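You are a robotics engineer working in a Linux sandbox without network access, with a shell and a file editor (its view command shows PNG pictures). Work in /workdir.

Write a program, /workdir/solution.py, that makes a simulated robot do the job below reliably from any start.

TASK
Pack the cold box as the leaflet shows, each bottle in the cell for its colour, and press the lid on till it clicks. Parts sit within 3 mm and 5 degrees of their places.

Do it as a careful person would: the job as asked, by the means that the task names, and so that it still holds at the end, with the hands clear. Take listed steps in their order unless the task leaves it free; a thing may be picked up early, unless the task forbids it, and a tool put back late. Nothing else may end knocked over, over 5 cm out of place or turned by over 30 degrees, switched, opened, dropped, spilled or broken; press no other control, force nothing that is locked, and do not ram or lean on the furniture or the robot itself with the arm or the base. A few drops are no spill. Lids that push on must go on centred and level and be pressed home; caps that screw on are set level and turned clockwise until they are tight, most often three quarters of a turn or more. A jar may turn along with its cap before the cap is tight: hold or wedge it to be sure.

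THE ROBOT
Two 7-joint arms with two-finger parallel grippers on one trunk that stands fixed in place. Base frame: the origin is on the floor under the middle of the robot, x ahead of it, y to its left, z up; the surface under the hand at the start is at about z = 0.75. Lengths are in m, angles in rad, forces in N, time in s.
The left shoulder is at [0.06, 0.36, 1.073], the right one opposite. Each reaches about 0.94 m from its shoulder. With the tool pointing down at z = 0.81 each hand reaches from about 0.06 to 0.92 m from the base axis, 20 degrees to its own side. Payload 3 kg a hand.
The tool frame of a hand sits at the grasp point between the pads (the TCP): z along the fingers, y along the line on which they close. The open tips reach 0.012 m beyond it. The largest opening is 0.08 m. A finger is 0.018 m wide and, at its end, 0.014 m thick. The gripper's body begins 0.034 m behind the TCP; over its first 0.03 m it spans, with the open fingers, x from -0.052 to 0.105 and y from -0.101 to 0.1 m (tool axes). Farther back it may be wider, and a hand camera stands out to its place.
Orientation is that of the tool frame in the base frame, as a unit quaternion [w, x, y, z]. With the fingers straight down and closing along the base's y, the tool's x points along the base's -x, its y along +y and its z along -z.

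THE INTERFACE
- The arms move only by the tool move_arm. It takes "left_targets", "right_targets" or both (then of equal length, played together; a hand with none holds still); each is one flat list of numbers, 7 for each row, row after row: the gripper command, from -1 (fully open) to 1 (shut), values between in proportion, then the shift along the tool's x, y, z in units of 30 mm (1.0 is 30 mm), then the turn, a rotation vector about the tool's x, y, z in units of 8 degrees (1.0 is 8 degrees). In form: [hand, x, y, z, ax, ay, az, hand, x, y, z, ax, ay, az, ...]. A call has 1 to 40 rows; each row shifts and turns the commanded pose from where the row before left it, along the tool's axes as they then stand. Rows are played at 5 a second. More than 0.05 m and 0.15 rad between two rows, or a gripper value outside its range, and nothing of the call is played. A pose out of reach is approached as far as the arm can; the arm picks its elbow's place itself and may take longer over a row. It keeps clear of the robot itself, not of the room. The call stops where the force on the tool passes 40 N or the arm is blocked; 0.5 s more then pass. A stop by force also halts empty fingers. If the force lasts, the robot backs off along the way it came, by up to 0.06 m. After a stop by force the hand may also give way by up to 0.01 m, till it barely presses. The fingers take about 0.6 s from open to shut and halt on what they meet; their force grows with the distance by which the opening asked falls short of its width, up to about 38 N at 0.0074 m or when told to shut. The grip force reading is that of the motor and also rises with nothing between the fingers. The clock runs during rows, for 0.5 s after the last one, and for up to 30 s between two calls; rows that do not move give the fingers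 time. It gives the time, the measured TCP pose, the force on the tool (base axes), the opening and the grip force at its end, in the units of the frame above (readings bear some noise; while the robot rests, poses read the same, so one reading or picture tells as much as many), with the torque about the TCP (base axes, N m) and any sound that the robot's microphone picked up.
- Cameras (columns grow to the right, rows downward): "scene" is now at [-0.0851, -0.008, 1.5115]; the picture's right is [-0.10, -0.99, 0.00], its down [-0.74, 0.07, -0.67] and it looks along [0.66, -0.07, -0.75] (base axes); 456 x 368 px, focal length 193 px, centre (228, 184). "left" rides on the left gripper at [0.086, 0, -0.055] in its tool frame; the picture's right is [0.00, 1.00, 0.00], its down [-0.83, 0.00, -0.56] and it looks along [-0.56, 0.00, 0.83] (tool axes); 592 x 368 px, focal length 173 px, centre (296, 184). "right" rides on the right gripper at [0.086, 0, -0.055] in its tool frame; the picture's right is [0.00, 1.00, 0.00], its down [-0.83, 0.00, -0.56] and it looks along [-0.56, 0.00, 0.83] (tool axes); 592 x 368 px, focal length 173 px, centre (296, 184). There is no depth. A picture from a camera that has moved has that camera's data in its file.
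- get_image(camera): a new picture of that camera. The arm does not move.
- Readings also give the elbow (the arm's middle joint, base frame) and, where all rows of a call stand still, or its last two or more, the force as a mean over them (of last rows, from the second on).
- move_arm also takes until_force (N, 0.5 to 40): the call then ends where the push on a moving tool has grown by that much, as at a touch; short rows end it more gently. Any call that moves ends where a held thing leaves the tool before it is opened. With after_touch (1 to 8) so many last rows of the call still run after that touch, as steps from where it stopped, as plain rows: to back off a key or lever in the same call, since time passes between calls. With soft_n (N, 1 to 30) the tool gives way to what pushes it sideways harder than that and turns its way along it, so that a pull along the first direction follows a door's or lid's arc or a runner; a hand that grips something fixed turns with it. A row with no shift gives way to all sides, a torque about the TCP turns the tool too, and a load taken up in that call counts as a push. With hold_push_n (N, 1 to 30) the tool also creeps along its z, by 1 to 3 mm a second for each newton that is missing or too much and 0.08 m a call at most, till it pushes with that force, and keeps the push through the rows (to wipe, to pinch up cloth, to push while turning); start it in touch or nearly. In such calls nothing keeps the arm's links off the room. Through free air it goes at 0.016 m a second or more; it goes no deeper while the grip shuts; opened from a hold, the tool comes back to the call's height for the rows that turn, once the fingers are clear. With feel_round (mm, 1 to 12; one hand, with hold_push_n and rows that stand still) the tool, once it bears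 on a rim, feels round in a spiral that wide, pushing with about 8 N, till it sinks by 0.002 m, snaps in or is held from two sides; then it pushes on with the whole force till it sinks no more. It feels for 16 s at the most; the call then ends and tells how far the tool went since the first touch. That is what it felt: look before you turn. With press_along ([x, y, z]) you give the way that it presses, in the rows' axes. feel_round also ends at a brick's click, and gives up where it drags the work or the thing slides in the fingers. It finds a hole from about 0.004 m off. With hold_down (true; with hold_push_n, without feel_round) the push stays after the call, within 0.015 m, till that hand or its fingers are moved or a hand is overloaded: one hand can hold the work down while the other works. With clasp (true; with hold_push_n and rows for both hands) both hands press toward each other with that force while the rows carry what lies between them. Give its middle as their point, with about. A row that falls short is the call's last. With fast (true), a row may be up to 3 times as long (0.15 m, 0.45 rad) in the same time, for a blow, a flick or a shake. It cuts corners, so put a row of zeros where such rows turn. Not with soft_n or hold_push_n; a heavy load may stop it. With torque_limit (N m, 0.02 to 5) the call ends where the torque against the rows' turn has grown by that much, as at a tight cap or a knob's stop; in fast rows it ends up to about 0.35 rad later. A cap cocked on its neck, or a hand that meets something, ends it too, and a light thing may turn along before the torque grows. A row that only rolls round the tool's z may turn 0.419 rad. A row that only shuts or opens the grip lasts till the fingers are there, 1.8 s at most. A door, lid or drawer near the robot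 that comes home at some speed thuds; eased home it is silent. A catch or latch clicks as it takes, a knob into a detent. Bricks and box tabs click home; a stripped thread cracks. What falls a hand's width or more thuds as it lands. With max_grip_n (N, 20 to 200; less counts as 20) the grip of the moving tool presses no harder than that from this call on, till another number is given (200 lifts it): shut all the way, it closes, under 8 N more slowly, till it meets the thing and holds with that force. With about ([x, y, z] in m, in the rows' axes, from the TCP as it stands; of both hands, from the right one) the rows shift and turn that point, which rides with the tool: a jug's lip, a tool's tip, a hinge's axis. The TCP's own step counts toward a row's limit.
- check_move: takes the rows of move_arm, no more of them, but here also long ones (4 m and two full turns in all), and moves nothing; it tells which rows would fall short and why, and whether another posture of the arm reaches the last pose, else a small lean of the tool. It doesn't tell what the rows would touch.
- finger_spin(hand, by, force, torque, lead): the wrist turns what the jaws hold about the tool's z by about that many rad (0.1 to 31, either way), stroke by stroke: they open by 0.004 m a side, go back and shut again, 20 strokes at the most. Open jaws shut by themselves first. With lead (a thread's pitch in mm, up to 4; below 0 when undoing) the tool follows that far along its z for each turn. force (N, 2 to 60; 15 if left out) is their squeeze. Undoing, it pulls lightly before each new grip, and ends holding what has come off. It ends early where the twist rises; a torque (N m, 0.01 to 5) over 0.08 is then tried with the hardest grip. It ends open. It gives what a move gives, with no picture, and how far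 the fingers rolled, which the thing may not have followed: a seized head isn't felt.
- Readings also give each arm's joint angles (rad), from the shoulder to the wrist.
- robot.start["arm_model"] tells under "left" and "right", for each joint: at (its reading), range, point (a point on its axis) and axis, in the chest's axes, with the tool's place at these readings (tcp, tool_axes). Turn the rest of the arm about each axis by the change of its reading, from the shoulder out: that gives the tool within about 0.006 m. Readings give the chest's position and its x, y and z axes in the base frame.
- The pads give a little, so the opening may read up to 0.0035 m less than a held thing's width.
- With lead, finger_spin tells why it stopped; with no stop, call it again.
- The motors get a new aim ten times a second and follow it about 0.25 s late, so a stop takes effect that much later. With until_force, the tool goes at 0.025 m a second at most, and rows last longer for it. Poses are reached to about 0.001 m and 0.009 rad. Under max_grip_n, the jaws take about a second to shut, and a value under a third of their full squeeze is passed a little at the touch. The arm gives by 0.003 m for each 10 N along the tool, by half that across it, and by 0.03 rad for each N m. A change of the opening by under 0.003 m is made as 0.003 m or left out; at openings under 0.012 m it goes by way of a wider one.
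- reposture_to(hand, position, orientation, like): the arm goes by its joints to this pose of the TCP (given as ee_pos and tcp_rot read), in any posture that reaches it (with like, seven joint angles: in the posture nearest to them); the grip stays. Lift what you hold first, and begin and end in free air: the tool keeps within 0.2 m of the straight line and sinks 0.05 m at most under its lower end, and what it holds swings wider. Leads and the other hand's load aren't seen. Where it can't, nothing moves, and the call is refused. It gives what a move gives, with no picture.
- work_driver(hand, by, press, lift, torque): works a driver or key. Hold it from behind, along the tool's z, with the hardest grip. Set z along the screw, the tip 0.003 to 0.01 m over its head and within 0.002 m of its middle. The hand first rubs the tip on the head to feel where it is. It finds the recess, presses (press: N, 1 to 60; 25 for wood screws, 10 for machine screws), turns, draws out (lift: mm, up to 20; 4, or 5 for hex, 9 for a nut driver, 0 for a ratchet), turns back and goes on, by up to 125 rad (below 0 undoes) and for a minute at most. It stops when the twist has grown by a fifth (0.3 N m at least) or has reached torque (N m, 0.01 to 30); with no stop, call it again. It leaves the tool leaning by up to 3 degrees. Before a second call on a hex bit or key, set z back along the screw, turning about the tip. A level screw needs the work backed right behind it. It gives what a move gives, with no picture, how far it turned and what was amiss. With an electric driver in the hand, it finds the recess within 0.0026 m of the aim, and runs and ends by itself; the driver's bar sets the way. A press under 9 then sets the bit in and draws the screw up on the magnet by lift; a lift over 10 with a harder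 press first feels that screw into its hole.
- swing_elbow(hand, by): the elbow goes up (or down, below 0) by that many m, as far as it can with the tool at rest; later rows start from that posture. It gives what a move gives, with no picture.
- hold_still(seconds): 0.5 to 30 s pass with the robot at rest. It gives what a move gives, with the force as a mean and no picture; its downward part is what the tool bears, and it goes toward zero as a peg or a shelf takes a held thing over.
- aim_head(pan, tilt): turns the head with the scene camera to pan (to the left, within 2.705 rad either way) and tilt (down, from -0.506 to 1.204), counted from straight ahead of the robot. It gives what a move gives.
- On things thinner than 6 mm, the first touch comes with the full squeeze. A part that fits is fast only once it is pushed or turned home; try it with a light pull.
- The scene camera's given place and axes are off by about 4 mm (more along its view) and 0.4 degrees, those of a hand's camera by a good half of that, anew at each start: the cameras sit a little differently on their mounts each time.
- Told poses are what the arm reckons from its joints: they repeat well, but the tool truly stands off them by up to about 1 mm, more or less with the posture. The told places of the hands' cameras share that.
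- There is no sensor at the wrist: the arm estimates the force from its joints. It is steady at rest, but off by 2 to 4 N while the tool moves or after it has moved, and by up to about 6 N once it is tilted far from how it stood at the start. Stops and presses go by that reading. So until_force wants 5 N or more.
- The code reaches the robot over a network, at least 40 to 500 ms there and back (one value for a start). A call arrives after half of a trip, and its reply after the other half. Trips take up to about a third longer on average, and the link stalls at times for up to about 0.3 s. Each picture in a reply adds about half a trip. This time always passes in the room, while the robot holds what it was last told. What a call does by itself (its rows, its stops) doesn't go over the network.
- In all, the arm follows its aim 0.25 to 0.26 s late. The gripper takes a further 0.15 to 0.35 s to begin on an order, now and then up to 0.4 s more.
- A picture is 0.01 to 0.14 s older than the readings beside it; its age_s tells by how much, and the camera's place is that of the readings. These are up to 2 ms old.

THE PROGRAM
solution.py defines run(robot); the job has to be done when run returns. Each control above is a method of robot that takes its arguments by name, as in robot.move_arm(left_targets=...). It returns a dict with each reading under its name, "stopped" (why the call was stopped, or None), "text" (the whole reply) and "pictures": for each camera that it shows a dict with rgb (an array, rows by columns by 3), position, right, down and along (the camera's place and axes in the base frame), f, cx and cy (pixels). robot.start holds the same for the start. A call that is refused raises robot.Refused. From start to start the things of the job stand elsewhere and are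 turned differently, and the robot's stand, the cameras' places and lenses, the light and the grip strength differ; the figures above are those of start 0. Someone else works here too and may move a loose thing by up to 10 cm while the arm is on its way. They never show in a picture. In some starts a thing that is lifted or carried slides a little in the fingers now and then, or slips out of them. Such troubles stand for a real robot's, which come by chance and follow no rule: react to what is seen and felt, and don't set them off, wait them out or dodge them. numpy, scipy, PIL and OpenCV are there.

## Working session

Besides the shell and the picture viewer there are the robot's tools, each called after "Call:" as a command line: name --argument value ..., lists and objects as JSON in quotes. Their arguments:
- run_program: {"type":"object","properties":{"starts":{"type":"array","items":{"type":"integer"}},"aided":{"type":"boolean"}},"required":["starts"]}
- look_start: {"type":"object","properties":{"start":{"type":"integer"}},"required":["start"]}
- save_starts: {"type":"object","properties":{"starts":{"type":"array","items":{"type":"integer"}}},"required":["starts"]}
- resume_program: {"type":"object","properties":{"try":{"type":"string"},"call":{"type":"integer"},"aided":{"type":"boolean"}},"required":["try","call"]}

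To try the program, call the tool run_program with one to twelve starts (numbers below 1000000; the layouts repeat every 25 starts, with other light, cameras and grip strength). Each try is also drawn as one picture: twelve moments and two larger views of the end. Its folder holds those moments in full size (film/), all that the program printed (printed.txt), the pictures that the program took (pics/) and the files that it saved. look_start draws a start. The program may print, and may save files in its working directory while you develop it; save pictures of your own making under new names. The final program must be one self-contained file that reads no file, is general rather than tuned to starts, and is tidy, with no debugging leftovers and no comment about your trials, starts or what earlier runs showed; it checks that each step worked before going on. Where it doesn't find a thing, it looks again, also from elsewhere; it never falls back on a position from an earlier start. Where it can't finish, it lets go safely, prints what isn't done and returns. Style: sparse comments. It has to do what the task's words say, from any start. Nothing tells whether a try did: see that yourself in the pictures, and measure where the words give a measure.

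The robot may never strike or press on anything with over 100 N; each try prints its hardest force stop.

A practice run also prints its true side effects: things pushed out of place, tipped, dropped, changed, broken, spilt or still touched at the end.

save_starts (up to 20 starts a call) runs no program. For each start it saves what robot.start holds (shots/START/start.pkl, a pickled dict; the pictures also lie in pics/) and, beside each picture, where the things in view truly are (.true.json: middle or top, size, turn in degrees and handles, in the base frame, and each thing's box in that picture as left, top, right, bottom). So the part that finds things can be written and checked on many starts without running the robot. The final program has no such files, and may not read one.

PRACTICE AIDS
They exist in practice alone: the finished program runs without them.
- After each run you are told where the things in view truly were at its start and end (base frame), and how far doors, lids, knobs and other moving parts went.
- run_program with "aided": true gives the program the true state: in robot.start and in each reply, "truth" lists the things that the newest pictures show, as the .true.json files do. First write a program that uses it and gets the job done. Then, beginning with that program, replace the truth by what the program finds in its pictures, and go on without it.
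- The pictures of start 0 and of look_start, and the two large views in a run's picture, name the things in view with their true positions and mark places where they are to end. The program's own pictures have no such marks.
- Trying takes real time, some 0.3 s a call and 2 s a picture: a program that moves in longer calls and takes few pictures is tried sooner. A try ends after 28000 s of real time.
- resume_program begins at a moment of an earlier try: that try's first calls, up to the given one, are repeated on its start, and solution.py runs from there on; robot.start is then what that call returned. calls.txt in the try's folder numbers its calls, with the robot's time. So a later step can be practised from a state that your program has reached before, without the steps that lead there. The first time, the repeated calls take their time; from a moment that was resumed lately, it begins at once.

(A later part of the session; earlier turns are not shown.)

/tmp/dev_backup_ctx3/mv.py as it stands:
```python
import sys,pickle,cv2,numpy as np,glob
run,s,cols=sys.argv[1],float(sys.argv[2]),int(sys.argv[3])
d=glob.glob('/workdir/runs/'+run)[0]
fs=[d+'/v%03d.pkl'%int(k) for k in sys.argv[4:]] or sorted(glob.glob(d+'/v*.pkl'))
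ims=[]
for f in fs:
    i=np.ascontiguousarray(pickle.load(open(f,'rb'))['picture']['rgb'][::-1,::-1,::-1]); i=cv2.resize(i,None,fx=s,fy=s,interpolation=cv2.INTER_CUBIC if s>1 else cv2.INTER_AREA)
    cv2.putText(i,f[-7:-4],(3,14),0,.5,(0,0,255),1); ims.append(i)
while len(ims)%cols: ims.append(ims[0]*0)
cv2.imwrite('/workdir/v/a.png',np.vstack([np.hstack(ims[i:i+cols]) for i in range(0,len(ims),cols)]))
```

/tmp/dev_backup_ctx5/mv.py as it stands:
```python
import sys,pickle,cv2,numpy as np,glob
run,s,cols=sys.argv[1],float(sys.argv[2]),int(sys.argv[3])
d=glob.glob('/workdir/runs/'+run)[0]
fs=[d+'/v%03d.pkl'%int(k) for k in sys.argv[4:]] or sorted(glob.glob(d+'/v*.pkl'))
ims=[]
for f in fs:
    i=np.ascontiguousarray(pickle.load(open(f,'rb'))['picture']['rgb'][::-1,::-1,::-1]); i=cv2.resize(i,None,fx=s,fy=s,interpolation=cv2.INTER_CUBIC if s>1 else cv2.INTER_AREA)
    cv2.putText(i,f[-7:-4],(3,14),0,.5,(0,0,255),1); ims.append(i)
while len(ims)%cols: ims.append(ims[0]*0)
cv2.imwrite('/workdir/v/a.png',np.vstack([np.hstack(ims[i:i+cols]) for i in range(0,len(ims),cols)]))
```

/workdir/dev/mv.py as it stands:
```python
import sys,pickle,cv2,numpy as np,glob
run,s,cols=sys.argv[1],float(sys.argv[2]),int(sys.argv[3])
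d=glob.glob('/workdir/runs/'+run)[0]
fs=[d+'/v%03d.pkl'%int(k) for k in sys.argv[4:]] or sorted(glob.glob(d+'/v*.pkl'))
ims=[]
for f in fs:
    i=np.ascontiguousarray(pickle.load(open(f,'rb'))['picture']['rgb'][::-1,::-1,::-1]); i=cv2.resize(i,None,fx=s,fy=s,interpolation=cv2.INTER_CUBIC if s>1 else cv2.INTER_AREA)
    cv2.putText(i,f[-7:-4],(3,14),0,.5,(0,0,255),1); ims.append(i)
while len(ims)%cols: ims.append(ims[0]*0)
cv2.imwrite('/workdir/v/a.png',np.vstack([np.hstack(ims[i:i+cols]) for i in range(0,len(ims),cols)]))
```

```bash
cd /workdir/dev; cat p4_move.py; cat devhead.py
```

```text
# ---------------------------------------------------------------- getting about

SIGHT = np.arccos(EYE[2, 2])


def clearance(poses, points, things):
    return gap(np.vstack([carry(T, points) for T in poses]), things)


def arm_clearance(arm, poses, things):
    """How far the forearm and wrist stay from the things; -1 where a pose is out of reach."""
    q, cost = arm.solve(poses)
    if not np.isfinite(cost).all():
        return -1
    middles, radii = arm.links(q)
    return gap(middles, things + [arm.keep_out], radii)


def find_route(arm, start, goal, points, things):
    """Stops that lead the hand, given as points with its load, to the goal: above loose things where it can."""
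    ends = [(T[:3, 3], arm_clearance(arm, [T], things)) for T in (start, goal)]
    marginal = [place for place, room in ends if room == -1]
    end_rooms = [(T, clearance([T], points, things) - 0.001) for T in (start, goal)]
    arm_room = min([0.02] + [room - 0.003 for _, room in ends if room > -1])

    def room_due(T):
        """Close by an end, and straight over it, the hand may be as near to things as it is there."""
        return min(0.02, *(room + max(0, np.abs(T - end)[:2].max() - 0.01) / 3 for end, room in end_rooms))

    def lifted(T, level):
        return raised(T, max(0, TABLE + level - carry(T, points)[:, 2].min()))

    def eased(T, by):
        out = (T[:3, 3] - arm.shoulder) * (1, 1, 0)
        return shifted(T, unit(out) * np.clip(0.48 - np.linalg.norm(out), -by, by))

    routes = [(-1 if np.allclose(start[:2], goal[:2], atol=0.02) else 6, [goal])]
    for by, level in itertools.product((0, 0.08, 0.2), (0.075, 0.115, 0.15, 0.2, 0.27, 0.34)):
        a, b = lifted(start, level), lifted(goal, level)
        a2, b2, cost = eased(a, by), eased(b, by), 5 * by + (3 * level if level > 0.1 else 3)
        routes.append((cost, [a, a2, b2, b, goal]))
        routes.append((cost + 0.5, [a, a2, pose(a2[:3, 3], b[:3, :3]), b2, b, goal]))
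        routes.append((cost + 0.6, [a, a2, pose(b2[:3, 3], a[:3, :3]), b2, b, goal]))
        if by:
            routes += [(cost + 1, [a, a2, b2, goal]), (cost + 1.1, [a2, b2, b, goal]), (cost + 2, [a2, b2, goal])]
    best = (np.inf, None)
    for cost, route in sorted(routes, key=lambda r: r[0]):
        if cost >= best[0]:
            break
        stops = [b for a, b in zip([start] + route, route) if not np.allclose(a, b, atol=1e-3)] or [goal]
        poses = [T for a, b in zip([start] + stops, stops) for T in arm.between(a, b, 0.02)]
        inner = [T for T in poses[::-2] if all(np.linalg.norm(T[:3, 3] - place) > 0.04 for place in marginal)]
        spare = arm_clearance(arm, inner, things) if inner else arm_room
        if spare >= min(arm_room, 0.004):
            rooms = gaps(np.vstack([carry(T, points) for T in poses]), things).reshape(len(poses), -1).min(1)
            due = np.array([room_due(T) for T in poses])
            cost += 200 * max(0, *(due - rooms)) + 100 * max(0, arm_room - spare)
            if (rooms >= np.minimum(due, 0.006)).all() and cost < best[0]:
                best = (cost, stops)
    return best[1]


def viewpoints(arm, target, distance, heading, slant):
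    """Tool poses whose camera sees the target about so, the best first. Slant is counted from above."""
    poses, costs = [], []
    for aside, steeper, farther, under in itertools.product(
            (0, 0.3, -0.3, 0.6, -0.6, 1.0, -1.0, 1.5, -1.5), (0, 0.2, -0.2, -0.45), (1, 1.2, 1.5), (0, 0.2, 0.4)):
        angle = slant - steeper
        sight = turn([0, 0, heading + aside]) @ (np.sin(angle), 0, -np.cos(angle))
        pitch = angle - SIGHT + under
        axes = tool_axes(heading + aside, pitch)
        poses.append(pose(target - distance * farther * sight - axes @ EYE[:3, 3], axes))
        costs.append((aside / 0.6) ** 2 + (steeper / 0.3) ** 2 + ((farther - 1) / 0.25) ** 2 + (pitch / 0.5) ** 2
                     + (under / 0.6) ** 2)
    costs = np.array(costs) + arm.solve(poses)[1]
    return [poses[k] for k in np.argsort(costs) if np.isfinite(costs[k])]


# ---------------------------------------------------------------- choosing grips

class Grips:
    """How a kind of part may be taken: its width there, and the TCP's offsets and heights with their costs.

    Settling is how far it shifts and pitches in the closing fingers. Taken at a skew, it swings into line with them.
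    Where the fingers come from the side, they may stay back a little.
    """

    def __init__(self, width, offsets, heights, leans, spins=2, drops=(0,), gape=0.007, give=0.004, settling=(0, 0),
                 skews=(0,), backs=()):
        self.width, self.drops, self.gape, self.settling = width, drops, gape, settling
        self.least, self.skews = max(width - give, 0.4 * width), np.radians(skews)
        self.spins = [flat(0, 0, 0, 2 * np.pi * k / spins) for k in range(spins)]
        self.styles = [(pose((side * x, 0, z), tool_axes(0, np.radians(way * lean))) @ pose((0, 0, -back)),
                        x_cost + z_cost + min((lean / 35) ** 2, lean / 30) + (back / 0.007) ** 2)
                       for x, x_cost in offsets for side in ((1, -1) if x else (1,)) for z, z_cost in heights
                       for lean in leans for way in ((1, -1) if lean else (1,))
                       for back in ((0, *backs) if lean > 30 else (0,))]

    def holds(self, opening):
        return self.least < opening < self.width + 0.003


GRIPS = {
    'long divider': Grips(0.003, [(0, 0), (0.045, 1.5)], [(0.052, 0), (0.055, 0.3), (0.058, 1.0)],
                          (0, 8, 16, 24), drops=(0.028,)),
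    'short divider': Grips(0.003, [(0, 0), (0.018, 0.8), (0.027, 1.2)], [(0.052, 0), (0.055, 0.3), (0.058, 1.0)],
                           (0, 10, 20, 30), drops=(0.019,)),
    'ice pack': Grips(0.020, [(0, 0), (0.018, 0.4), (0.03, 1.0)], [(0.0795, 0), (0.082, 0.2)],
                      (0, 10, 20, 30, 40), drops=(0, 0.003, 0.006), settling=(0.0012, 0.025)),
    'logger': Grips(0.0146, [(0, 0), (0.003, 0.1)], [(0.082, 0), (0.085, 0.2)], (0, 12, 24, 36, 50, 63, 76, 90), 24,
                    drops=(0, 0.004, 0.008), settling=(0.0005, 0.008), backs=(0.004, 0.007, 0.01)),
    'bottle': Grips(0.0294, [(0, 0)], [(0.0865, 0)], (0, 12, 24, 36, 45, 54, 63, 72, 81, 90), 24,
                    drops=(0, 0.004), gape=0.009, settling=(0.0015, 0.03), backs=(0.004, 0.007)),
    'lid': Grips(0.0252, [(0, 0), (0.015, 0.3), (0.028, 1.0)], [(0.0655, 0), (0.068, 0.2)], (0, 10, 20, 30, 40, 48),
                 gape=0.018, give=0.015, settling=(0.001, 0.012), skews=(0, 18, -18, 34, -34)),
}
BY_THE_BODY = Grips(0.0424, [(0, 0)], [(0.05, 0), (0.04, 0.1), (0.03, 0.4)], (45, 54, 63, 72, 81, 90), 24,
                    gape=0.007, settling=(0.002, 0.04), backs=(0.004, 0.008))
LET_GO = 0.0035
HOVER = 0.055


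class Plan:
    """One carry: the arm, the tool's pose on the part, the part's spin at the pick, and where it is to go."""

    def __init__(self, thing, arm, grips, style, spin, target, drop, cost):
        self.thing, self.arm, self.grips, self.style, self.spin = thing, arm, grips, style, spin
        self.target, self.drop, self.cost = target, drop, cost
        self.hold = None

    def grasp(self):
        return self.thing.at @ self.spin @ self.style

    def face(self, grasp):
        """Keeps the hand's heading as in this grasp, after a round thing was measured anew."""
        if isinstance(self.thing.shape, Round):
            self.spin = flat(0, 0, 0, yaw_of(inv(self.thing.at) @ grasp @ inv(self.style)))


def roomiest(grasp, points, things):
    """The grasp, or one slightly off it where that makes room for the hand."""
    changes = np.array(list(itertools.product([0], (0, 2, -2), [0], (0, 25, -25), (0, 35, -35), [0]))) / 1000
    rooms = np.minimum(0.0015, [clearance([grasp @ twist(change)], points, things) for change in changes])
    return grasp @ twist(changes[np.argmax(rooms - 1e-4 * np.count_nonzero(changes, axis=1))])


def plan_carry(thing, targets, arms, things, limit=np.inf, grips=None):
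    """The easiest way to take the thing to one of the targets, given as (pose, cost); or None."""
    grips = grips or GRIPS[thing.kind]
    others = [t for t in things if t is not thing]
    wide, narrow = hand_points(grips.width + 2 * grips.gape), hand_points(grips.width + 2 * LET_GO)
    styles = np.array([s for s, _ in grips.styles])
    spins = np.array(grips.spins)
    places = np.array([T @ spin for T, _ in targets for spin in spins])
    place_costs = np.repeat([c for _, c in targets], len(spins))

    def easiest(arm, poses, costs, points, among, least, drops, rise):
        best = (np.inf, None, 0)
        for k in np.argsort(costs):
            if costs[k] >= best[0]:
                break
            for drop in drops:
                T = raised(poses[k], drop)
                room = clearance([T], points, among)
                if room > least:
                    room = min(room, clearance([raised(T, h) for h in (0.012, 0.03, 0.06)], points, among))
                cost = costs[k] + 70 * (drop - drops[0]) + 100 * max(0, 0.006 - room)
                if room > least and cost < best[0]:
                    room = arm_clearance(arm, [T, raised(T, rise)], among)
                    cost += 100 * max(0, 0.015 - room) + (arm_clearance(arm, [raised(T, 0.1)], []) < 0)
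                    if room > -0.008 and cost < best[0]:
                        best = (cost, k, drop)
        return best

    def swings_freely(spin):
        return gap(carry(thing.at @ spin, thing.shape.hull), [t for t in others if t.kind != 'board']) > 0.006

    turns = np.array([[spin @ pose(style[:3, 3]) @ flat(0, 0, 0, skew) @ pose(-style[:3, 3])
                       for skew in grips.skews for spin in spins] for style in styles])
    skews = np.repeat(np.abs(grips.skews), len(spins))
    picks, puts = thing.at @ turns @ styles[:, None], places[None] @ styles[:, None]
    options = []
    for arm in arms:
        pick_costs = arm.effort(picks) + 4 * skews
        usable = np.isfinite(pick_costs).any(1)
        put_costs = np.full(puts.shape[:2], np.inf)
        put_costs[usable] = arm.effort(puts[usable]) + place_costs
        options += [(cost + pick_costs[i].min() + put_costs[i].min(), i, arm, pick_costs[i], put_costs[i])
                    for i, (_, cost) in enumerate(grips.styles)]
    plan = None
    for bound, i, arm, pick_costs, put_costs in sorted(options, key=lambda o: o[0]):
        if bound >= limit:
            break
        for k in np.flatnonzero(skews):
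            if pick_costs[k] < limit and not swings_freely(turns[i, k]):
                pick_costs[k] = np.inf
        pick_cost, j, _ = easiest(arm, picks[i], pick_costs, wide, things, 0.002, (0,), HOVER)
        if j is not None:
            put_cost, k, drop = easiest(arm, puts[i], put_costs, narrow, others, 0.0012, grips.drops, 0.085)
            cost = grips.styles[i][1] + pick_cost + put_cost
            if cost < limit:
                plan, limit = Plan(thing, arm, grips, styles[i], turns[i, j], places[k], drop, cost), cost
    return plan


EDGES = [pose(SHAPES['ice pack'].middle, turn([0, k * np.pi / 2, 0]) @ turn([0, 0, m * np.pi]))
         for k in range(4) for m in range(2)]


def half_across(edge):
    return np.abs(edge[:3, 2]) @ np.ptp(SHAPES['ice pack'].hull, axis=0) / 2


class Scoop:
    """A way to take a fallen ice pack by an edge: pinched at an angle, it swings into line as it is lifted.

    The edge is a frame at the pack's middle, with z pointing out through that edge and y out of the upper face.
    """

    grips = GRIPS['ice pack']

    def __init__(self, thing, edge, offset, pitch, heading, attack, depth):
        reach, pinch = half_across(edge) - 0.005, (0.015 + depth * np.sin(attack)) / np.cos(attack) + 0.005
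        corner, rolled = edge @ pose((offset, -0.005, reach)), 0.005 * attack
        in_line = edge @ pose((offset, 0, reach), tool_axes(heading, pitch)) @ pose((0, 0, depth - 0.012))
        self.bite = corner @ pose(axes=turn([-attack, 0, 0])) @ pose((0, pinch / 2 - 0.01, 0)) @ inv(corner) @ in_line
        self.style, self.depth = shifted(in_line, rolled * edge[:3, 2]), max(0.001, depth - rolled)
        self.thing, self.attack, self.width = thing, attack, min(WIDE, pinch + (0.006 if attack else 0.012))
        self.cost = (attack / 0.9) ** 2 + 0.01 / self.depth + (offset / 0.035) ** 2 + (pitch / 0.8) ** 2
        self.arm = self.target = self.hold = None

    def grasp(self):
        return self.thing.at @ self.bite

    def approach(self):
        return [self.grasp() @ pose((0, 0, -back)) for back in np.linspace(0.045, 0, 12)]

    def is_free(self, things, others):
        points, way = hand_points(self.width), self.approach()[::-2]
        return (clearance(way[:1], points, others) > 0.0015 and clearance(way, points, things) > 0.001
                and clearance([raised(way[0], h) for h in (0.02, 0.05, 0.08)], points, others) > 0.0015)


def plan_scoop(pack, holders, arms, things):
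    """The easiest scoop that stands the pack in one of the holders, upright or else on its side; or None."""
    others = [t for t in things if t is not pack]
    places = np.array([T @ pose(half_across(top) * UP) @ inv(top) for T in holders for top in EDGES]).reshape(-1, 4, 4)
    place_costs = np.where(np.abs(places[:, 2, 0]) < 0.5, 0, 3 if abs(pack.at[2, 0]) < 0.9 else np.inf)
    edges = [edge for edge in EDGES if (pack.at @ edge)[2, 1] > -0.3 and (pack.at @ edge)[2, 2] > -0.5]
    scoops = []
    for grip in itertools.product(edges, np.linspace(-0.03, 0.03, 5), np.radians((0, 25, -25, 48, -48)), (0, np.pi)):
        for attack in np.radians((0, 15, 30, 45, 57, 68)):
            tried = (Scoop(pack, *grip, attack, depth) for depth in (0.02, 0.016, 0.012, 0.009, 0.007))
            scoops += itertools.islice((s for s in tried if s.is_free(things, others)), 1)
    options = []
    for arm in arms if scoops else []:
        for scoop, cost in zip(scoops, arm.effort(np.array([s.grasp() for s in scoops]))):
            options.append((scoop.cost + cost, scoop, arm))
    best, limit = None, np.inf
    for cost, scoop, arm in sorted(options, key=lambda o: o[0]):
        if cost < limit and arm_clearance(arm, scoop.approach()[::5] + [raised(scoop.grasp(), 0.08)], others) > 0:
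            puts = places @ scoop.style
            lever = np.linalg.norm((puts[:, :3, 3] - places[:, :3] @ (*pack.shape.middle, 1))[:, :2], axis=1)
            totals = cost + place_costs + arm.effort(puts) + 0.3 * lever / scoop.depth
            for total, place, put in zip(totals, places, puts):
                if (total < limit and clearance([put], hand_points(0.034), others) > 0.004
                        and arm_clearance(arm, [put, raised(put, 0.05)], others) > 0):
                    best, limit, scoop.arm, scoop.target = scoop, total, arm, place
    return best



# ---- development only
import pickle as _pk, time as _tm
_kept = []
_robot = []
def _fmt(v):
    if isinstance(v, (float, np.floating)): return '%.3g' % v
    if isinstance(v, np.ndarray): return '[' + ' '.join('%.1f' % x if abs(x) < 1000 else '%.0f' % x for x in v.ravel()) + ']'
    return str(v)
def dev(*a):
    t = max([getattr(r, 'clock', 0) for r in _robot] + [0])
    with open('log.txt', 'a') as f: f.write('%5.1f #%d v%d ' % (t, _robot[0].n if _robot else 0, len(_kept) - 1) + ' '.join(_fmt(v) for v in a) + '\n')
def dev_keep(view):
    r = _robot[0].last_pic
    p = r['pictures'][view.camera.name]
    _pk.dump(dict(picture=p, name=view.camera.name, opening=view.opening, truth=r.get('truth'), mount=view.camera.mount, gains=view.camera.gains,
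                  things=[(t.kind, t.at, t.colour, t.packed) for t in _robot[0].bench.things] if _robot[0].bench else []), open('v%03d.pkl' % len(_kept), 'wb'))
    _kept.append(1)
class Rec:
    def __init__(s, r): s.r = r; s.start = r.start; s.Refused = r.Refused; s.clock = 0; s.n = 0; s.bench = None; s.keys = set(); _robot.append(s)
    def __getattr__(s, k):
        f = getattr(s.r, k)
        def g(**kw):
            try: out = f(**kw)
            except s.Refused as e: dev('REFUSED', k, str(e)[:400]); raise
            s.n += 1
            s.clock = out.get('clock', s.clock)
            if k == 'get_image': s.last_pic = out
            if out.get('stopped') and 'as much as was asked' not in out['stopped']: dev('STOP', out['stopped'][:200])
            if 'out of reach' in out.get('text', ''): dev('REACH', [l[l.find('row'):] if 'out of reach' in l else l[l.find('['):] for l in out['text'].split('\n') if 'out of reach' in l or (l.startswith(kw.get('hand') or list(kw)[0].split('_')[0]) and 'joint angles' in l)])
            for key in out:
                if key not in s.start and key not in s.keys and 'stopped in' not in key and 'mean force' not in key: s.keys.add(key); dev('KEY', key, str(out[key])[:200])
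                if 'sound' in key or 'heard' in key: dev('SOUND', key, out[key])
            return out
        return g
def restore(b, run, k):
    import glob
    d = glob.glob('/workdir/runs/' + run)[0]
    for j in range(k + 1):
        p = _pk.load(open(d + '/v%03d.pkl' % j, 'rb'))
        for a in b.arms:
            if a.side == p['name']: a.camera.mount, a.camera.gains, a.camera.known = p['mount'], p['gains'], True
    b.things = []
    for kind, at, c, packed in p['things']:
        t = Thing(kind, at, c); t.packed = packed; b.things.append(t)
        if kind in ('box', 'board', 'backdrop', 'leaflet'): setattr(b, kind, t)
    for a in b.arms:
        a.parked = a.side != p['name']
        if not a.parked: a.width = p['opening']
def tru(b, name, frame=None):
    T = _robot[0].last_pic.get('truth') or []
    T = T['things'] if isinstance(T, dict) else T
    for t in T:
        if name in t['name']: dev('TRUTH', t['name'], carry(inv(b.box.at if frame is None else frame), t['centre']) * 1e3, t['size'], t['yaw'], t['tilt'], t['foot_top_z'])
def dev_off(arm, goal, off, start):
    d = goal[:3, 3] - arm.shoulder; r = unit(d * (1, 1, 0)); F = np.array([r, np.cross(UP, r), UP]) @ goal[:3, :3]
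    with open('off.txt', 'a') as f: f.write('%s %d %d %.3f %.3f ' % (arm.side[0], _robot[0].n, 1e3 * np.linalg.norm(goal[:3, 3] - start[:3, 3]), np.hypot(*d[:2]), goal[2, 3]) + ' '.join('%.2f' % (v * 1e3) for v in np.r_[F @ off[:3], F @ off[3:]]) + '\n')
def dev_tru(b, thing, cell):
    T = _robot[0].last_pic.get('truth') or []
    T = T['things'] if isinstance(T, dict) else T
    box = [t for t in T if t['name'] == 'cold box']
    B = flat(*box[0]['centre'][:2], 0.759, np.radians(box[0]['yaw'])) if box else b.box.at
    c = [(carry(inv(B @ cell), t['centre']) - (0, 0, t['size'][2] / 2), t) for t in T if thing.kind.split()[0] in t['name'] and t['name'] != 'cold box']
    if c:
        p, t = min(c, key=lambda o: np.linalg.norm(o[0][:2]))
        dev('   true', p * 1e3, 'tilt', t['tilt'], 'span %.0f' % ((t['foot_top_z'][1] - t['foot_top_z'][0] - t['size'][2]) * 1e3), 'boxerr', untwist(inv(B) @ b.box.at) * 1e3)
def dev_pack(b, name='ice pack'):
    T = _robot[0].last_pic.get('truth') or []
    T = T['things'] if isinstance(T, dict) else T
    for t in T:
        if name in t['name'] and 'board' not in t['name'] and abs(t['foot_top_z'][0] - .775) + abs(t['foot_top_z'][1] - .861) > .004: dev('   pack', carry(inv(b.board.at), t['centre']) * 1e3, 'tilt', t['tilt'], 'z', (np.array(t['foot_top_z']) - .759) * 1e3)
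def dev_scoop(p, b):
    L = inv(b.board.at) @ p.grasp(); P = inv(b.board.at) @ p.target
    dev('SCOOP', p.arm.side, 'cost', p.cost, 'attack', np.degrees(p.attack), 'style', p.style[:3, 3] * 1e3, p.style[:3, 2], 'tcp', L[:3, 3] * 1e3, 'z', L[:3, 2], 'to', carry(P, p.thing.shape.middle) * 1e3, 'putz', (P @ p.style)[:3, 2])
def dev_plan(tag, plan, b):
    dev(tag, plan.thing.name, plan.arm.side, plan.style[:3, 3] * 1e3, 'lean', np.degrees(np.arctan2(plan.style[0, 2], -plan.style[2, 2])), 'skew', np.degrees(yaw_of(plan.spin)), 'drop', plan.drop, 'cost', plan.cost, 'from', carry(inv(b.board.at), plan.thing.at[:3, 3]) * 1e3, 'tilt', np.degrees(tilt_of(plan.thing.at)), 'to', carry(inv(b.board.at), plan.target[:3, 3]) * 1e3)
def dev_joints(arm):
    q = arm.solve([arm.at])[0][0]; a, b = arm.chain(np.array([q, arm.joints]))[2][:, 3]
    with open('joints.txt', 'a') as f: f.write('%s %d %.0f %.0f %s %s\n' % (arm.side[0], _robot[0].n, np.linalg.norm(a - b) * 1e3, np.degrees(tilt_of(arm.at @ pose(axes=DOWN))), _fmt(arm.joints), _fmt(q)))
_snap = Bench.snap
def _snap2(self, arm):
    view = _snap(self, arm); dev_keep(view); return view
Bench.snap = _snap2
_run = run
def run(robot):
    import traceback
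    try:
        _run(Rec(robot))
    except SystemExit:
        pass
    except Exception:
        dev('CRASH', traceback.format_exc()[-700:])
```

```bash
cd /workdir/runs/056_start132; sed -n 1,60p log.txt | cut -c1-220; sed -n 165,240p log.txt | cut -c1-220; grep -n "SOUND" log.txt
```

```text
  0.0 #0 v-1 board 1.78 0.93
  4.0 #1 v-1 KEY left joints allow a turn about the tool's z of [4.538, -2.967]
  6.7 #2 v-1 KEY right joints allow a turn about the tool's z of [1.396, -4.887]
  6.7 #3 v-1 KEY taken 
 12.2 #7 v2 calib 0.02 0.969 3.23 [-0.7 0.3 1.0 0.9 -2.3 -1.4]
 12.2 #7 v2 calib 0.0006 0.97 0.108 [-0.7 -1.1 3.8 1.0 -2.3 -1.5]
 30.2 #17 v7 read [-1.0 3.0] [9.9 9.8 9.8]
 30.2 #17 v7 read [0.0 0.0] [9.0 9.3 8.9]
 30.2 #17 v7 bottle pink 0.821 0.872 [168.1 -195.6 46.6] 0.424
 30.2 #17 v7 bottle green 0.783 0.886 [184.8 -57.0 46.7] 0.176
 30.2 #17 v7 bottle green 0.781 0.913 [337.9 65.6 46.4] 0.221
 30.2 #17 v7 bottle pink 0.775 0.907 [263.9 84.3 46.4] 0.337
 30.2 #17 v7 bottle yellow 0.726 0.845 [482.8 89.5 37.0] 0.361
 30.2 #17 v7 bottle yellow 0.712 0.904 [94.8 -119.7 46.7] 0.242
 45.8 #24 v10 calib 0.02 0.971 -2.16 [3.0 1.4 3.5 2.2 0.1 -0.8]
 45.8 #24 v10 calib 0.0006 0.97 -0.0714 [3.0 2.3 1.7 2.1 0.0 -0.8]
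 52.9 #28 v12 lid 0.968 [-337.3 -64.5 0.4] 115
 52.9 #28 v12 PLAN long divider right [0.0 0.0 52.0] lean 0 skew 180 drop 0.028 cost 0.339 from [-30.0 -124.0 -0.0] tilt 0.0457 to [-1.6 0.8 15.8]
 69.0 #33 v14 refit long divider [91.4 95.4] 373 [-0.2 -0.4 0.3 -14.3 -0.8 -0.4] 216 208 1
 75.2 #36 v14 shut 2.2 41 [-0.1 -0.1 51.7]
 79.5 #39 v15 gauge 0.833 168 [-0.0 0.5 0.0 -2.8 0.0 -2.1] 91.3 far 91.3 [-0.0 0.5 0.0 -2.8 0.0 -2.1] 2.2
 81.1 #41 v16 gauge 0.851 165 [-0.0 0.5 -0.0 -1.7 0.0 -3.5] 88.3 far 88.3 [-0.0 0.5 -0.0 -1.7 0.0 -3.5] 2.2
 99.6 #46 v16 down [0.4 0.2 28.0] [0.3 -0.3 0.3] False
107.3 #51 v18 check long divider 0.959 279 [0.4 -0.1 0.8 -0.3 1.2 2.2] [0.3 0.3 0.5 6.7 2.8 1.2] 1
107.3 #51 v18 PLAN short divider right [0.0 0.0 55.0] lean 0 skew 180 drop 0.019 cost 0.356 from [35.0 -180.0 -0.0] tilt 0.0457 to [-24.5 -0.3 16.2]
115.3 #55 v20 refit short divider [91.6 93.3] 250 [-0.3 0.0 0.5 1.6 -2.2 -0.0] 151 152 1
121.6 #58 v20 shut 2.6 40 [0.1 -0.6 54.7]
127.9 #61 v21 gauge 0.931 106 [-0.0 0.4 -0.0 -1.5 -0.0 -5.8] 66.8 far 66.8 [-0.0 0.4 -0.0 -1.5 -0.0 -5.8] 2.6
129.4 #63 v22 gauge 0.941 106 [-0.0 0.3 -0.0 -0.9 0.0 -7.2] 68.8 far 68.8 [-0.0 0.3 -0.0 -0.9 0.0 -7.2] 2.6
154.8 #70 v22 down [-0.0 -0.1 18.6] [1.0 0.0 0.0] False
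162.5 #75 v24 check short divider 0.947 163 [-0.3 -0.5 -0.6 -2.0 4.8 7.5] [0.5 0.4 0.8 6.2 4.8 2.2] 1
162.5 #75 v24 PLAN short divider left [0.0 0.0 52.0] lean 0 skew 180 drop 0.019 cost 0.342 from [-95.0 -180.0 -0.0] tilt 0.0457 to [24.6 -0.1 16.3]
178.2 #80 v26 refit short divider [81.3 90.8] 247 [-1.5 0.5 0.2 4.0 -0.3 0.9] 129 126 1
184.3 #83 v26 shut 2.6 40.9 [-0.2 -0.2 51.9]
190.4 #86 v27 gauge 0.856 108 [-0.0 -0.1 0.0 0.8 0.0 -4.2] 60.1 far 60.1 [-0.0 -0.1 0.0 0.8 0.0 -4.2] 2.6
192.0 #88 v28 gauge 0.869 108 [-0.0 -0.0 -0.0 0.4 0.0 -2.6] 57.9 far 57.9 [-0.0 -0.0 -0.0 0.4 0.0 -2.6] 2.6
217.4 #95 v28 down [-0.6 -0.4 18.0] [-1.7 0.3 -0.8] False
224.6 #100 v30 check short divider 0.958 163 [-0.5 -0.4 0.7 -16.8 5.7 0.5] [0.5 0.4 0.8 6.6 5.0 2.4] 1
224.6 #100 v30 PLAN ice pack left [0.0 0.0 79.5] lean 10 skew 0 drop 0.006 cost 0.866 from [315.0 -147.0 0.0] tilt 0.0457 to [-108.3 -0.2 16.0]
235.9 #104 v32 refit ice pack [93.8 96.6] 232 [1.6 0.6 0.1 -1.9 -1.3 -0.4] 161 161 1
242.1 #107 v32 shut 19.7 40.8 [0.2 -0.1 80.0]
248.4 #110 v33 gauge 0.956 113 [-0.1 0.1 0.9 1.9 7.6 0.4] 75.1 far 75.3 [-0.1 0.1 0.9 1.9 8.4 0.4] 19.7
250.1 #112 v34 gauge 0.958 114 [-0.0 0.1 0.9 2.6 9.6 1.2] 75.5 far 75.9 [0.0 0.1 1.0 2.5 10.4 1.1] 19.7
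272.2 #118 v34 down [0.5 -0.0 6.4] [-1.2 -1.6 -2.0] False
275.5 #121 v35 check ice pack 0.946 88 [0.2 0.4 1.5 -5.6 7.0 -3.9] [0.8 0.5 0.9 9.9 14.5 2.2] 1
275.5 #121 v35 PLAN ice pack left [0.0 0.0 79.5] lean 0 skew 0 drop 0.006 cost 0.471 from [235.0 -147.0 -0.0] tilt 0.0457 to [106.1 -0.2 16.3]
284.0 #125 v37 refit ice pack [93.6 96.4] 225 [1.3 0.8 0.0 -3.2 0.3 0.1] 155 156 1
290.3 #128 v37 shut 19.7 41.5 [0.4 -0.2 79.8]
292.1 #129 v37 STOP stopped in row 4 (left hand): the held thing left the tool; the commanded pose is now the measured one
292.1 #129 v37 TROUBLE the ice pack did not come up
293.4 #130 v37 KEY heard thud
293.4 #130 v37 SOUND heard thud
325.4 #148 v44 still ice pack 0.325 475
325.4 #148 v44 fallen ice pack 0.98 405 [204.1 -148.0 22.4] [1.0 -0.0 0.3]
325.4 #148 v44 still logger 0.946 154
325.4 #148 v44 bottle yellow 0.811 0.881 [483.6 89.9 37.1] 0.666
325.4 #148 v44    steady 9.58 0.409 17.6 40.2
325.4 #148 v44    steady 10.3 0.369 -6.62 35.7
325.4 #148 v44 bottle yellow 0.803 0.917 [94.5 -119.3 46.0] 0.295
325.4 #148 v44 bottle green 0.792 0.906 [337.8 65.9 46.2] 0.333
357.3 #161 v50 SCOOP right cost 3.03 attack 45 style [-47.9 0.0 73.0] [0.9 0.0 -0.4] tcp [231.0 -182.3 35.9] z [-0.2 0.6 -0.7] to [235.0 -147.0 43.0] putz [0.0 0.9 -0.4]
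381.9 #166 v52 refit ice pack [95.7 96.3] 246 [-0.9 0.0 0.7 -5.9 -1.1 0.3] 170 170 1
386.7 #168 v52 under [-0.0 -0.2 0.2 -1.5 0.1 2.5] [0.6 1.2 -1.3]
389.0 #170 v53 shut 33.8 [2.4 0.0 12.0]
394.4 #172 v54 up 19.7 [1.7 0.4 -2.9]
399.9 #175 v56 gauge 0.522 84 [1.5 0.2 -0.3 -0.1 -13.7 7.8] 14.5 far 52.3 [-0.8 -0.3 1.0 -1.8 121.6 17.1] 19.7
414.2 #179 v56 set 1.58 [-0.7 -1.0 -0.6]
417.4 #181 v56 PLAN ice pack left [0.0 0.0 79.5] lean 0 skew 0 drop 0.006 cost 0.471 from [235.0 -147.0 -0.0] tilt 0.0457 to [106.1 -0.2 16.3]
436.3 #186 v58 refit ice pack [94.9 96.4] 225 [3.4 1.0 0.1 -1.7 0.3 5.6] 155 156 1
441.5 #188 v58 DESC [0.6 -1.7 -0.9 -1.1 0.2 -1.3] [-1.7 -0.5 0.1] None
443.8 #190 v59 shut 19.7 41.4 [-0.6 -1.8 80.6]
448.8 #193 v60 gauge 0.96 119 [-0.7 0.1 0.6 19.3 -0.9 -1.5] 69.1 far 60.4 [-2.4 0.1 3.2 18.6 -16.3 -3.6] 19.7
450.3 #195 v61 gauge 0.959 120 [-0.8 0.0 0.6 19.5 -2.3 -1.6] 70.8 far 70.4 [-0.8 0.0 0.6 19.6 -2.4 -1.5] 19.7
472.5 #201 v61 down [0.0 -0.5 5.7] [-1.9 0.4 -3.0] False
476.0 #204 v62 check ice pack 0.944 84 [-0.3 -0.3 0.8 -0.9 6.8 -0.7] [0.8 0.5 1.0 9.6 17.1 2.4] 1
476.0 #204 v62 PLAN logger right [3.0 0.0 85.0] lean 0 skew 165 drop 0 cost 0.403 from [145.0 -137.0 0.0] tilt 0.0457 to [84.2 -26.0 15.6]
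486.1 #206 v62 hop [0.7 -7.6 -5.6 25.3 -4.0 12.1 3.5] [0.9 -7.7 -5.8 25.2 -4.2 12.1 3.6] [372.7 573.5 1130] 6.15 None
487.6 #207 v62 hop [-1.5 -7.2 -3.7 25.1 -2.7 11.7 2.3] [-1.7 -7.2 -3.6 25.1 -2.5 11.7 2.2] [372.6 574.0 1153] 8.82 None
488.9 #208 v62 hop [-3.8 -6.4 -1.9 25.4 -1.3 11.3 1.2] [-3.8 -6.4 -1.9 25.4 -1.3 11.3 1.1] [373.4 574.5 1130] 6.12 None
490.3 #209 v62 hop [-6.0 -5.2 0.0 25.8 0.0 10.8 0.0] [-5.9 -5.2 -0.1 25.8 -0.0 10.8 0.1] [374.2 574.6 1073] 0 None
490.3 #209 v62 STRAIGHTENED left [-5.9 -5.2 -0.1 25.8 -0.0 10.8 0.1]
495.0 #211 v63 refit logger [84.7] 52 [0.1 0.3 -0.0 1.1 -3.4 -0.0] 30.9 28.9 1
502.4 #214 v63 shut 13.7 40.7 [2.9 0.7 85.6]
507.1 #217 v64 gauge 0.851 42 [-0.2 0.5 -0.2 -0.3 1.0 -0.1] 26.5 far 24.3 [-1.6 0.4 0.3 -0.8 46.2 -0.1] 13.7
508.7 #219 v65 gauge 0.818 32 [-0.2 0.5 -0.2 0.4 0.9 -0.1] 20.3 far 21 [-1.3 0.4 1.9 0.4 19.4 -0.1] 13.7
522.1 #223 v65 down [-0.1 -0.7 1.6] [-2.2 0.3 0.1] True
525.5 #226 v66 check logger 0.8 20 [0.0 -0.2 0.9 7.6 2.7 0.0] [1.0 0.6 2.1 14.7 30.6 10.0] 1
525.5 #226 v66 PLAN pink bottle right [0.0 0.0 86.5] lean 12 skew -150 drop 0 cost 0.226 from [263.9 85.0 -0.2] tilt 0.211 to [-50.1 26.6 16.4]
529.8 #228 v67 refit pink bottle [78.4] 135 [0.5 -0.4 0.2 -0.1 -4.5 0.0] 60.7 60.5 1
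536.0 #231 v67 shut 28.8 41 [0.2 0.2 86.8]
543.9 #234 v68 gauge 0.794 110 [-0.4 0.3 1.4 -1.3 3.8 0.0] 51.4 far 53 [-0.6 0.3 1.4 -1.4 2.8 0.0] 28.8
545.4 #236 v69 gauge 0.761 111 [-0.0 0.4 1.3 -3.7 7.3 0.0] 48.3 far 47.9 [-0.2 0.4 1.3 -3.6 6.5 0.0] 28.8
552.5 #238 v69 down [0.3 0.3 1.7] [0.0 -1.2 0.8] True
555.8 #241 v70 check pink bottle 0.85 105 [1.5 -0.2 -0.1 -2.9 27.2 -0.1] [0.7 0.4 0.9 4.5 11.2 9.9] 1
555.8 #241 v70 PLAN yellow bottle right [0.0 0.0 86.5] lean 0 skew 165 drop 0 cost 0.000417 from [94.8 -119.4 -0.2] tilt 0.43 to [0.7 26.0 15.4]
559.1 #243 v71 refit yellow bottle [85.8] 109 [0.6 -0.3 -0.3 3.5 -4.3 -0.0] 56.3 56.7 1
565.3 #246 v71 shut 29 41.2 [0.5 0.2 87.5]
570.2 #249 v72 gauge 0.858 101 [0.5 0.6 1.3 2.5 20.9 -0.0] 48.4 far 48.8 [0.5 0.6 1.3 2.2 21.2 -0.1] 29
571.8 #251 v73 gauge 0.8 101 [0.8 0.6 1.2 2.6 21.5 -0.1] 44.8 far 43.3 [0.9 0.6 1.1 2.8 22.4 -0.1] 29
578.9 #253 v73 down [-0.2 -0.3 1.2] [0.8 0.8 -0.8] True
582.4 #256 v74 check yellow bottle 0.829 96 [0.5 -0.4 1.0 14.6 -9.9 0.0] [0.8 0.4 1.3 3.6 10.4 10.0] 1
582.4 #256 v74 PLAN green bottle right [0.0 0.0 86.5] lean 0 skew 165 drop 0 cost 0.000687 from [184.5 -56.5 -0.1] tilt 0.119 to [51.9 26.6 15.9]
585.8 #258 v75 refit green bottle [83.7] 110 [0.2 -0.4 -0.2 -10.8 4.3 0.0] 51.2 51.3 1
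592.8 #261 v75 shut 29 40.5 [0.4 0.0 87.3]
597.5 #264 v76 gauge 0.822 102 [-0.7 0.4 1.8 4.3 10.5 0.0] 45.6 far 46 [-1.6 0.5 2.3 4.1 8.8 -0.0] 29
599.0 #266 v77 gauge 0.803 101 [-0.1 0.4 1.3 5.0 1.1 -0.1] 44.5 far 41.7 [-0.9 0.5 2.0 1.4 14.1 -0.1] 29
606.0 #268 v77 down [0.6 -0.0 0.7] [1.6 -1.0 0.0] True
609.4 #271 v78 check green bottle 0.862 107 [0.0 -0.3 0.2 10.0 2.4 0.0] [0.8 0.4 1.3 2.9 8.7 10.0] 1
609.4 #271 v78 PLAN yellow bottle right [0.0 0.0 86.5] lean -12 skew 120 drop 0 cost 0.247 from [483.8 90.4 -9.0] tilt 0.687 to [-50.5 -25.1 16.4]
614.2 #273 v79 refit yellow bottle [89.0] 102 [-1.0 -0.8 0.2 -7.2 -7.5 0.0] 55.4 55.9 1
621.0 #276 v79 shut 28.8 40.6 [0.2 -0.4 87.2]
630.1 #279 v80 gauge 0.823 90 [1.1 0.6 0.9 3.6 33.3 -0.2] 42 far 43 [1.3 0.6 0.8 3.6 36.0 -0.2] 28.8
631.7 #281 v81 gauge 0.857 88 [0.6 0.6 1.0 3.9 23.3 -0.1] 42 far 42.3 [0.5 0.6 1.2 3.7 24.5 -0.1] 28.8
638.8 #283 v81 down [0.0 -0.3 0.8] [0.2 0.5 -1.4] True
642.4 #286 v82 check yellow bottle 0.831 96 [-0.0 -0.2 0.8 1.6 33.1 -0.0] [0.8 0.4 1.7 3.4 10.2 10.0] 0.857
642.4 #286 v82 PLAN green bottle right [0.0 0.0 86.5] lean 0 skew 135 drop 0 cost 0.0211 from [337.9 66.2 -0.0] tilt 0.276 to [1.0 -25.1 16.3]
648.5 #288 v83 refit green bottle [81.4] 110 [-0.0 -0.8 0.0 -3.2 -2.0 0.0] 50.3 50.8 1
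654.8 #291 v83 shut 29 41.1 [-0.5 0.3 86.7]
660.5 #294 v84 gauge 0.801 100 [0.6 0.3 1.4 -2.8 17.4 0.1] 47.7 far 48.6 [0.6 0.3 1.4 -2.6 18.0 0.1] 29
662.1 #296 v85 gauge 0.791 100 [0.6 0.3 1.3 -3.1 17.1 0.1] 46.7 far 46.6 [0.6 0.3 1.4 -2.9 17.6 -0.0] 29
669.1 #298 v85 down [-0.3 0.4 1.2] [-0.4 0.6 -0.1] True
672.4 #301 v86 check green bottle 0.85 78 [0.9 -0.1 0.8 -3.3 -20.8 0.0] [0.8 0.4 1.4 5.9 13.1 10.0] 1
672.4 #301 v86 TROUBLE the pink bottle is not in sight
694.7 #315 v93 fallen pink bottle 0 0 [287.2 270.2 201.5] [-0.2 -0.9 0.3]
704.0 #321 v96 fallen pink bottle 0.4 5 [391.5 240.5 199.2] [-0.1 1.0 -0.2]
712.4 #323 v96 hop [1.8 -8.0 -6.4 25.1 -4.8 12.4 4.1] [1.4 -7.7 -6.1 25.1 -4.5 12.3 3.8] [375.4 -573.5 1130] 5.87 None
713.8 #324 v96 hop [-0.8 -7.3 -4.2 25.1 -3.2 11.9 2.7] [-0.9 -7.3 -4.1 25.0 -3.1 11.9 2.7] [374.4 -573.8 1153] 8.56 None
715.3 #325 v96 hop [-3.4 -6.4 -2.1 25.4 -1.6 11.4 1.4] [-3.5 -6.4 -2.1 25.3 -1.6 11.4 1.4] [374.5 -574.3 1130] 5.98 None
716.7 #326 v96 hop [-6.0 -5.2 0.0 25.8 0.0 10.8 -0.0] [-5.8 -5.2 -0.1 25.8 -0.1 10.8 0.1] [374.0 -574.3 1073] 0 None
716.7 #326 v96 STRAIGHTENED right [-5.8 -5.2 -0.1 25.8 -0.1 10.8 0.1]
727.4 #332 v99 fallen pink bottle 0.407 58 [283.0 296.8 216.9] [-0.7 -0.6 0.3]
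727.4 #332 v99 TROUBLE the pink bottle is not in sight
751.3 #346 v106 fallen pink bottle 0 0 [219.2 224.7 116.6] [-0.0 1.0 -0.1]
765.7 #353 v109 fallen pink bottle 0 0 [393.7 257.3 177.9] [-0.1 0.8 -0.5]
782.7 #360 v112 fallen pink bottle 0.565 43 [335.3 240.1 218.7] [0.8 0.6 -0.2]
782.7 #360 v112 TROUBLE the pink bottle is not in sight
52:293.4 #130 v37 SOUND heard thud
```

View /workdir/runs/056_start132/film.png

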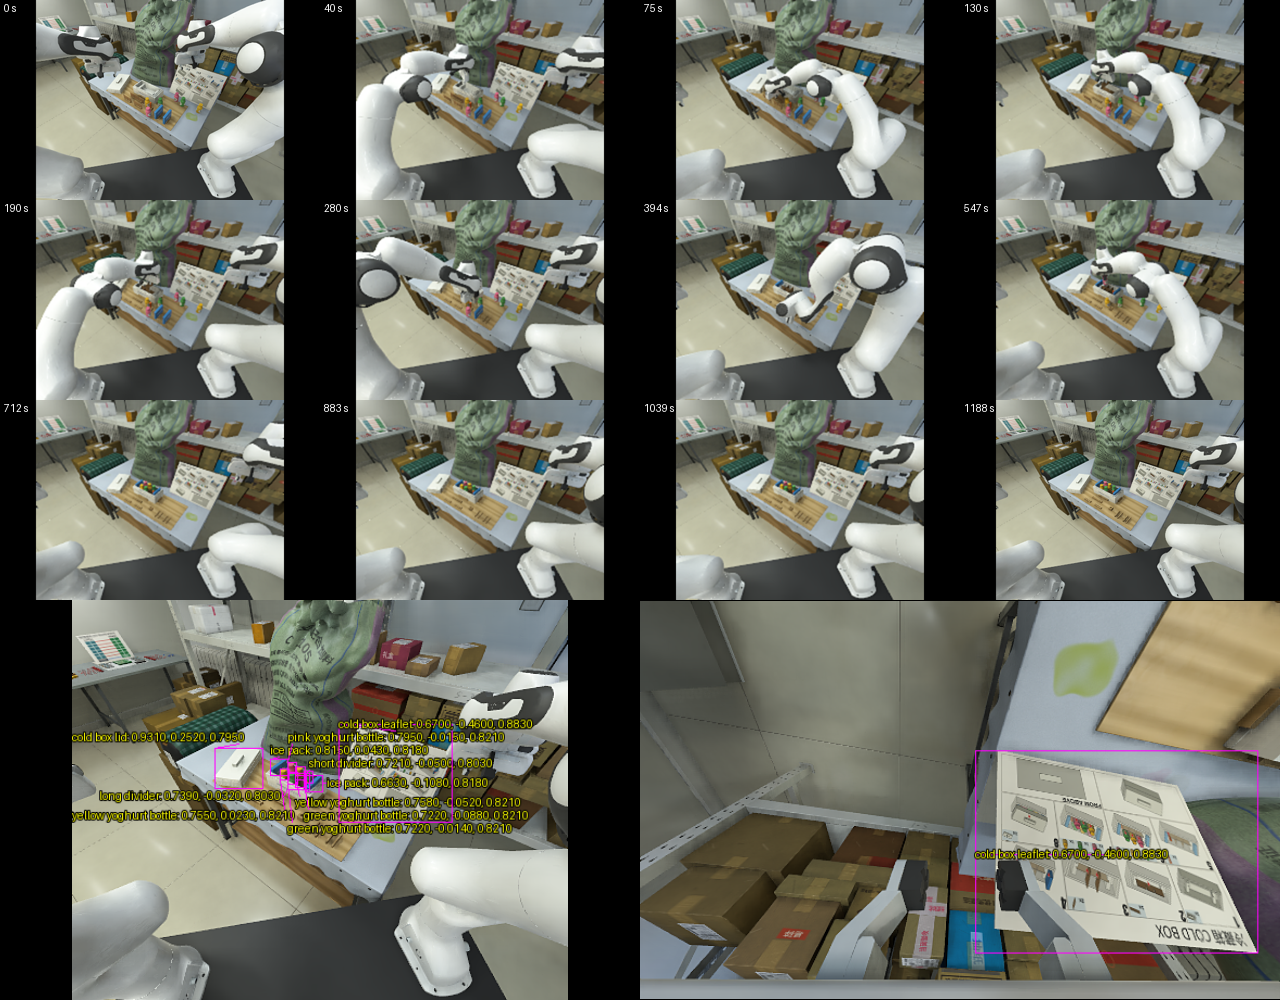

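```bash
cd /workdir/dev; python mv.py 056_start132 1 2 36 37 38 39; cat t22.py; python t22.py 2>&1 | tail -60
```

```text
import glob,re,sys
for d in sorted(glob.glob('/workdir/runs/'+sys.argv[1])):
    try: L=open(d+'/log.txt').read().split('\n')
    except: continue
    for i,l in enumerate(L):
        if ' STOP ' in l and 'left the tool' in l:
            pl=[x for x in L[:i] if ' PLAN ' in x or ' STAGE ' in x]; sh=[x for x in L[:i] if ' shut ' in x]
            if not pl or not sh: continue
            m=re.search(r'(PLAN|STAGE) (.*?) (left|right).*from (\[.*?\])',pl[-1])
            if not m: continue
            nx=[x for x in L[i:] if (' PLAN ' in x or ' STAGE ' in x) and m[2] in x or 'SCOOP' in x]
            n=re.search(r'from (\[.*?\]) tilt (\S+)',nx[0]) if nx else None
            print(d[-11:],m[2],'dt %.1f'%(float(l.split()[0])-float(sh[-1].split()[0])),re.search(r'row \d+',l)[0],m[4],'->',n.groups() if n else None)
Traceback (most recent call last):
  File "/workdir/dev/t22.py", line 2, in <module>
    for d in sorted(glob.glob('/workdir/runs/'+sys.argv[1])):
                                               ~~~~~~~~^^^
IndexError: list index out of range
```

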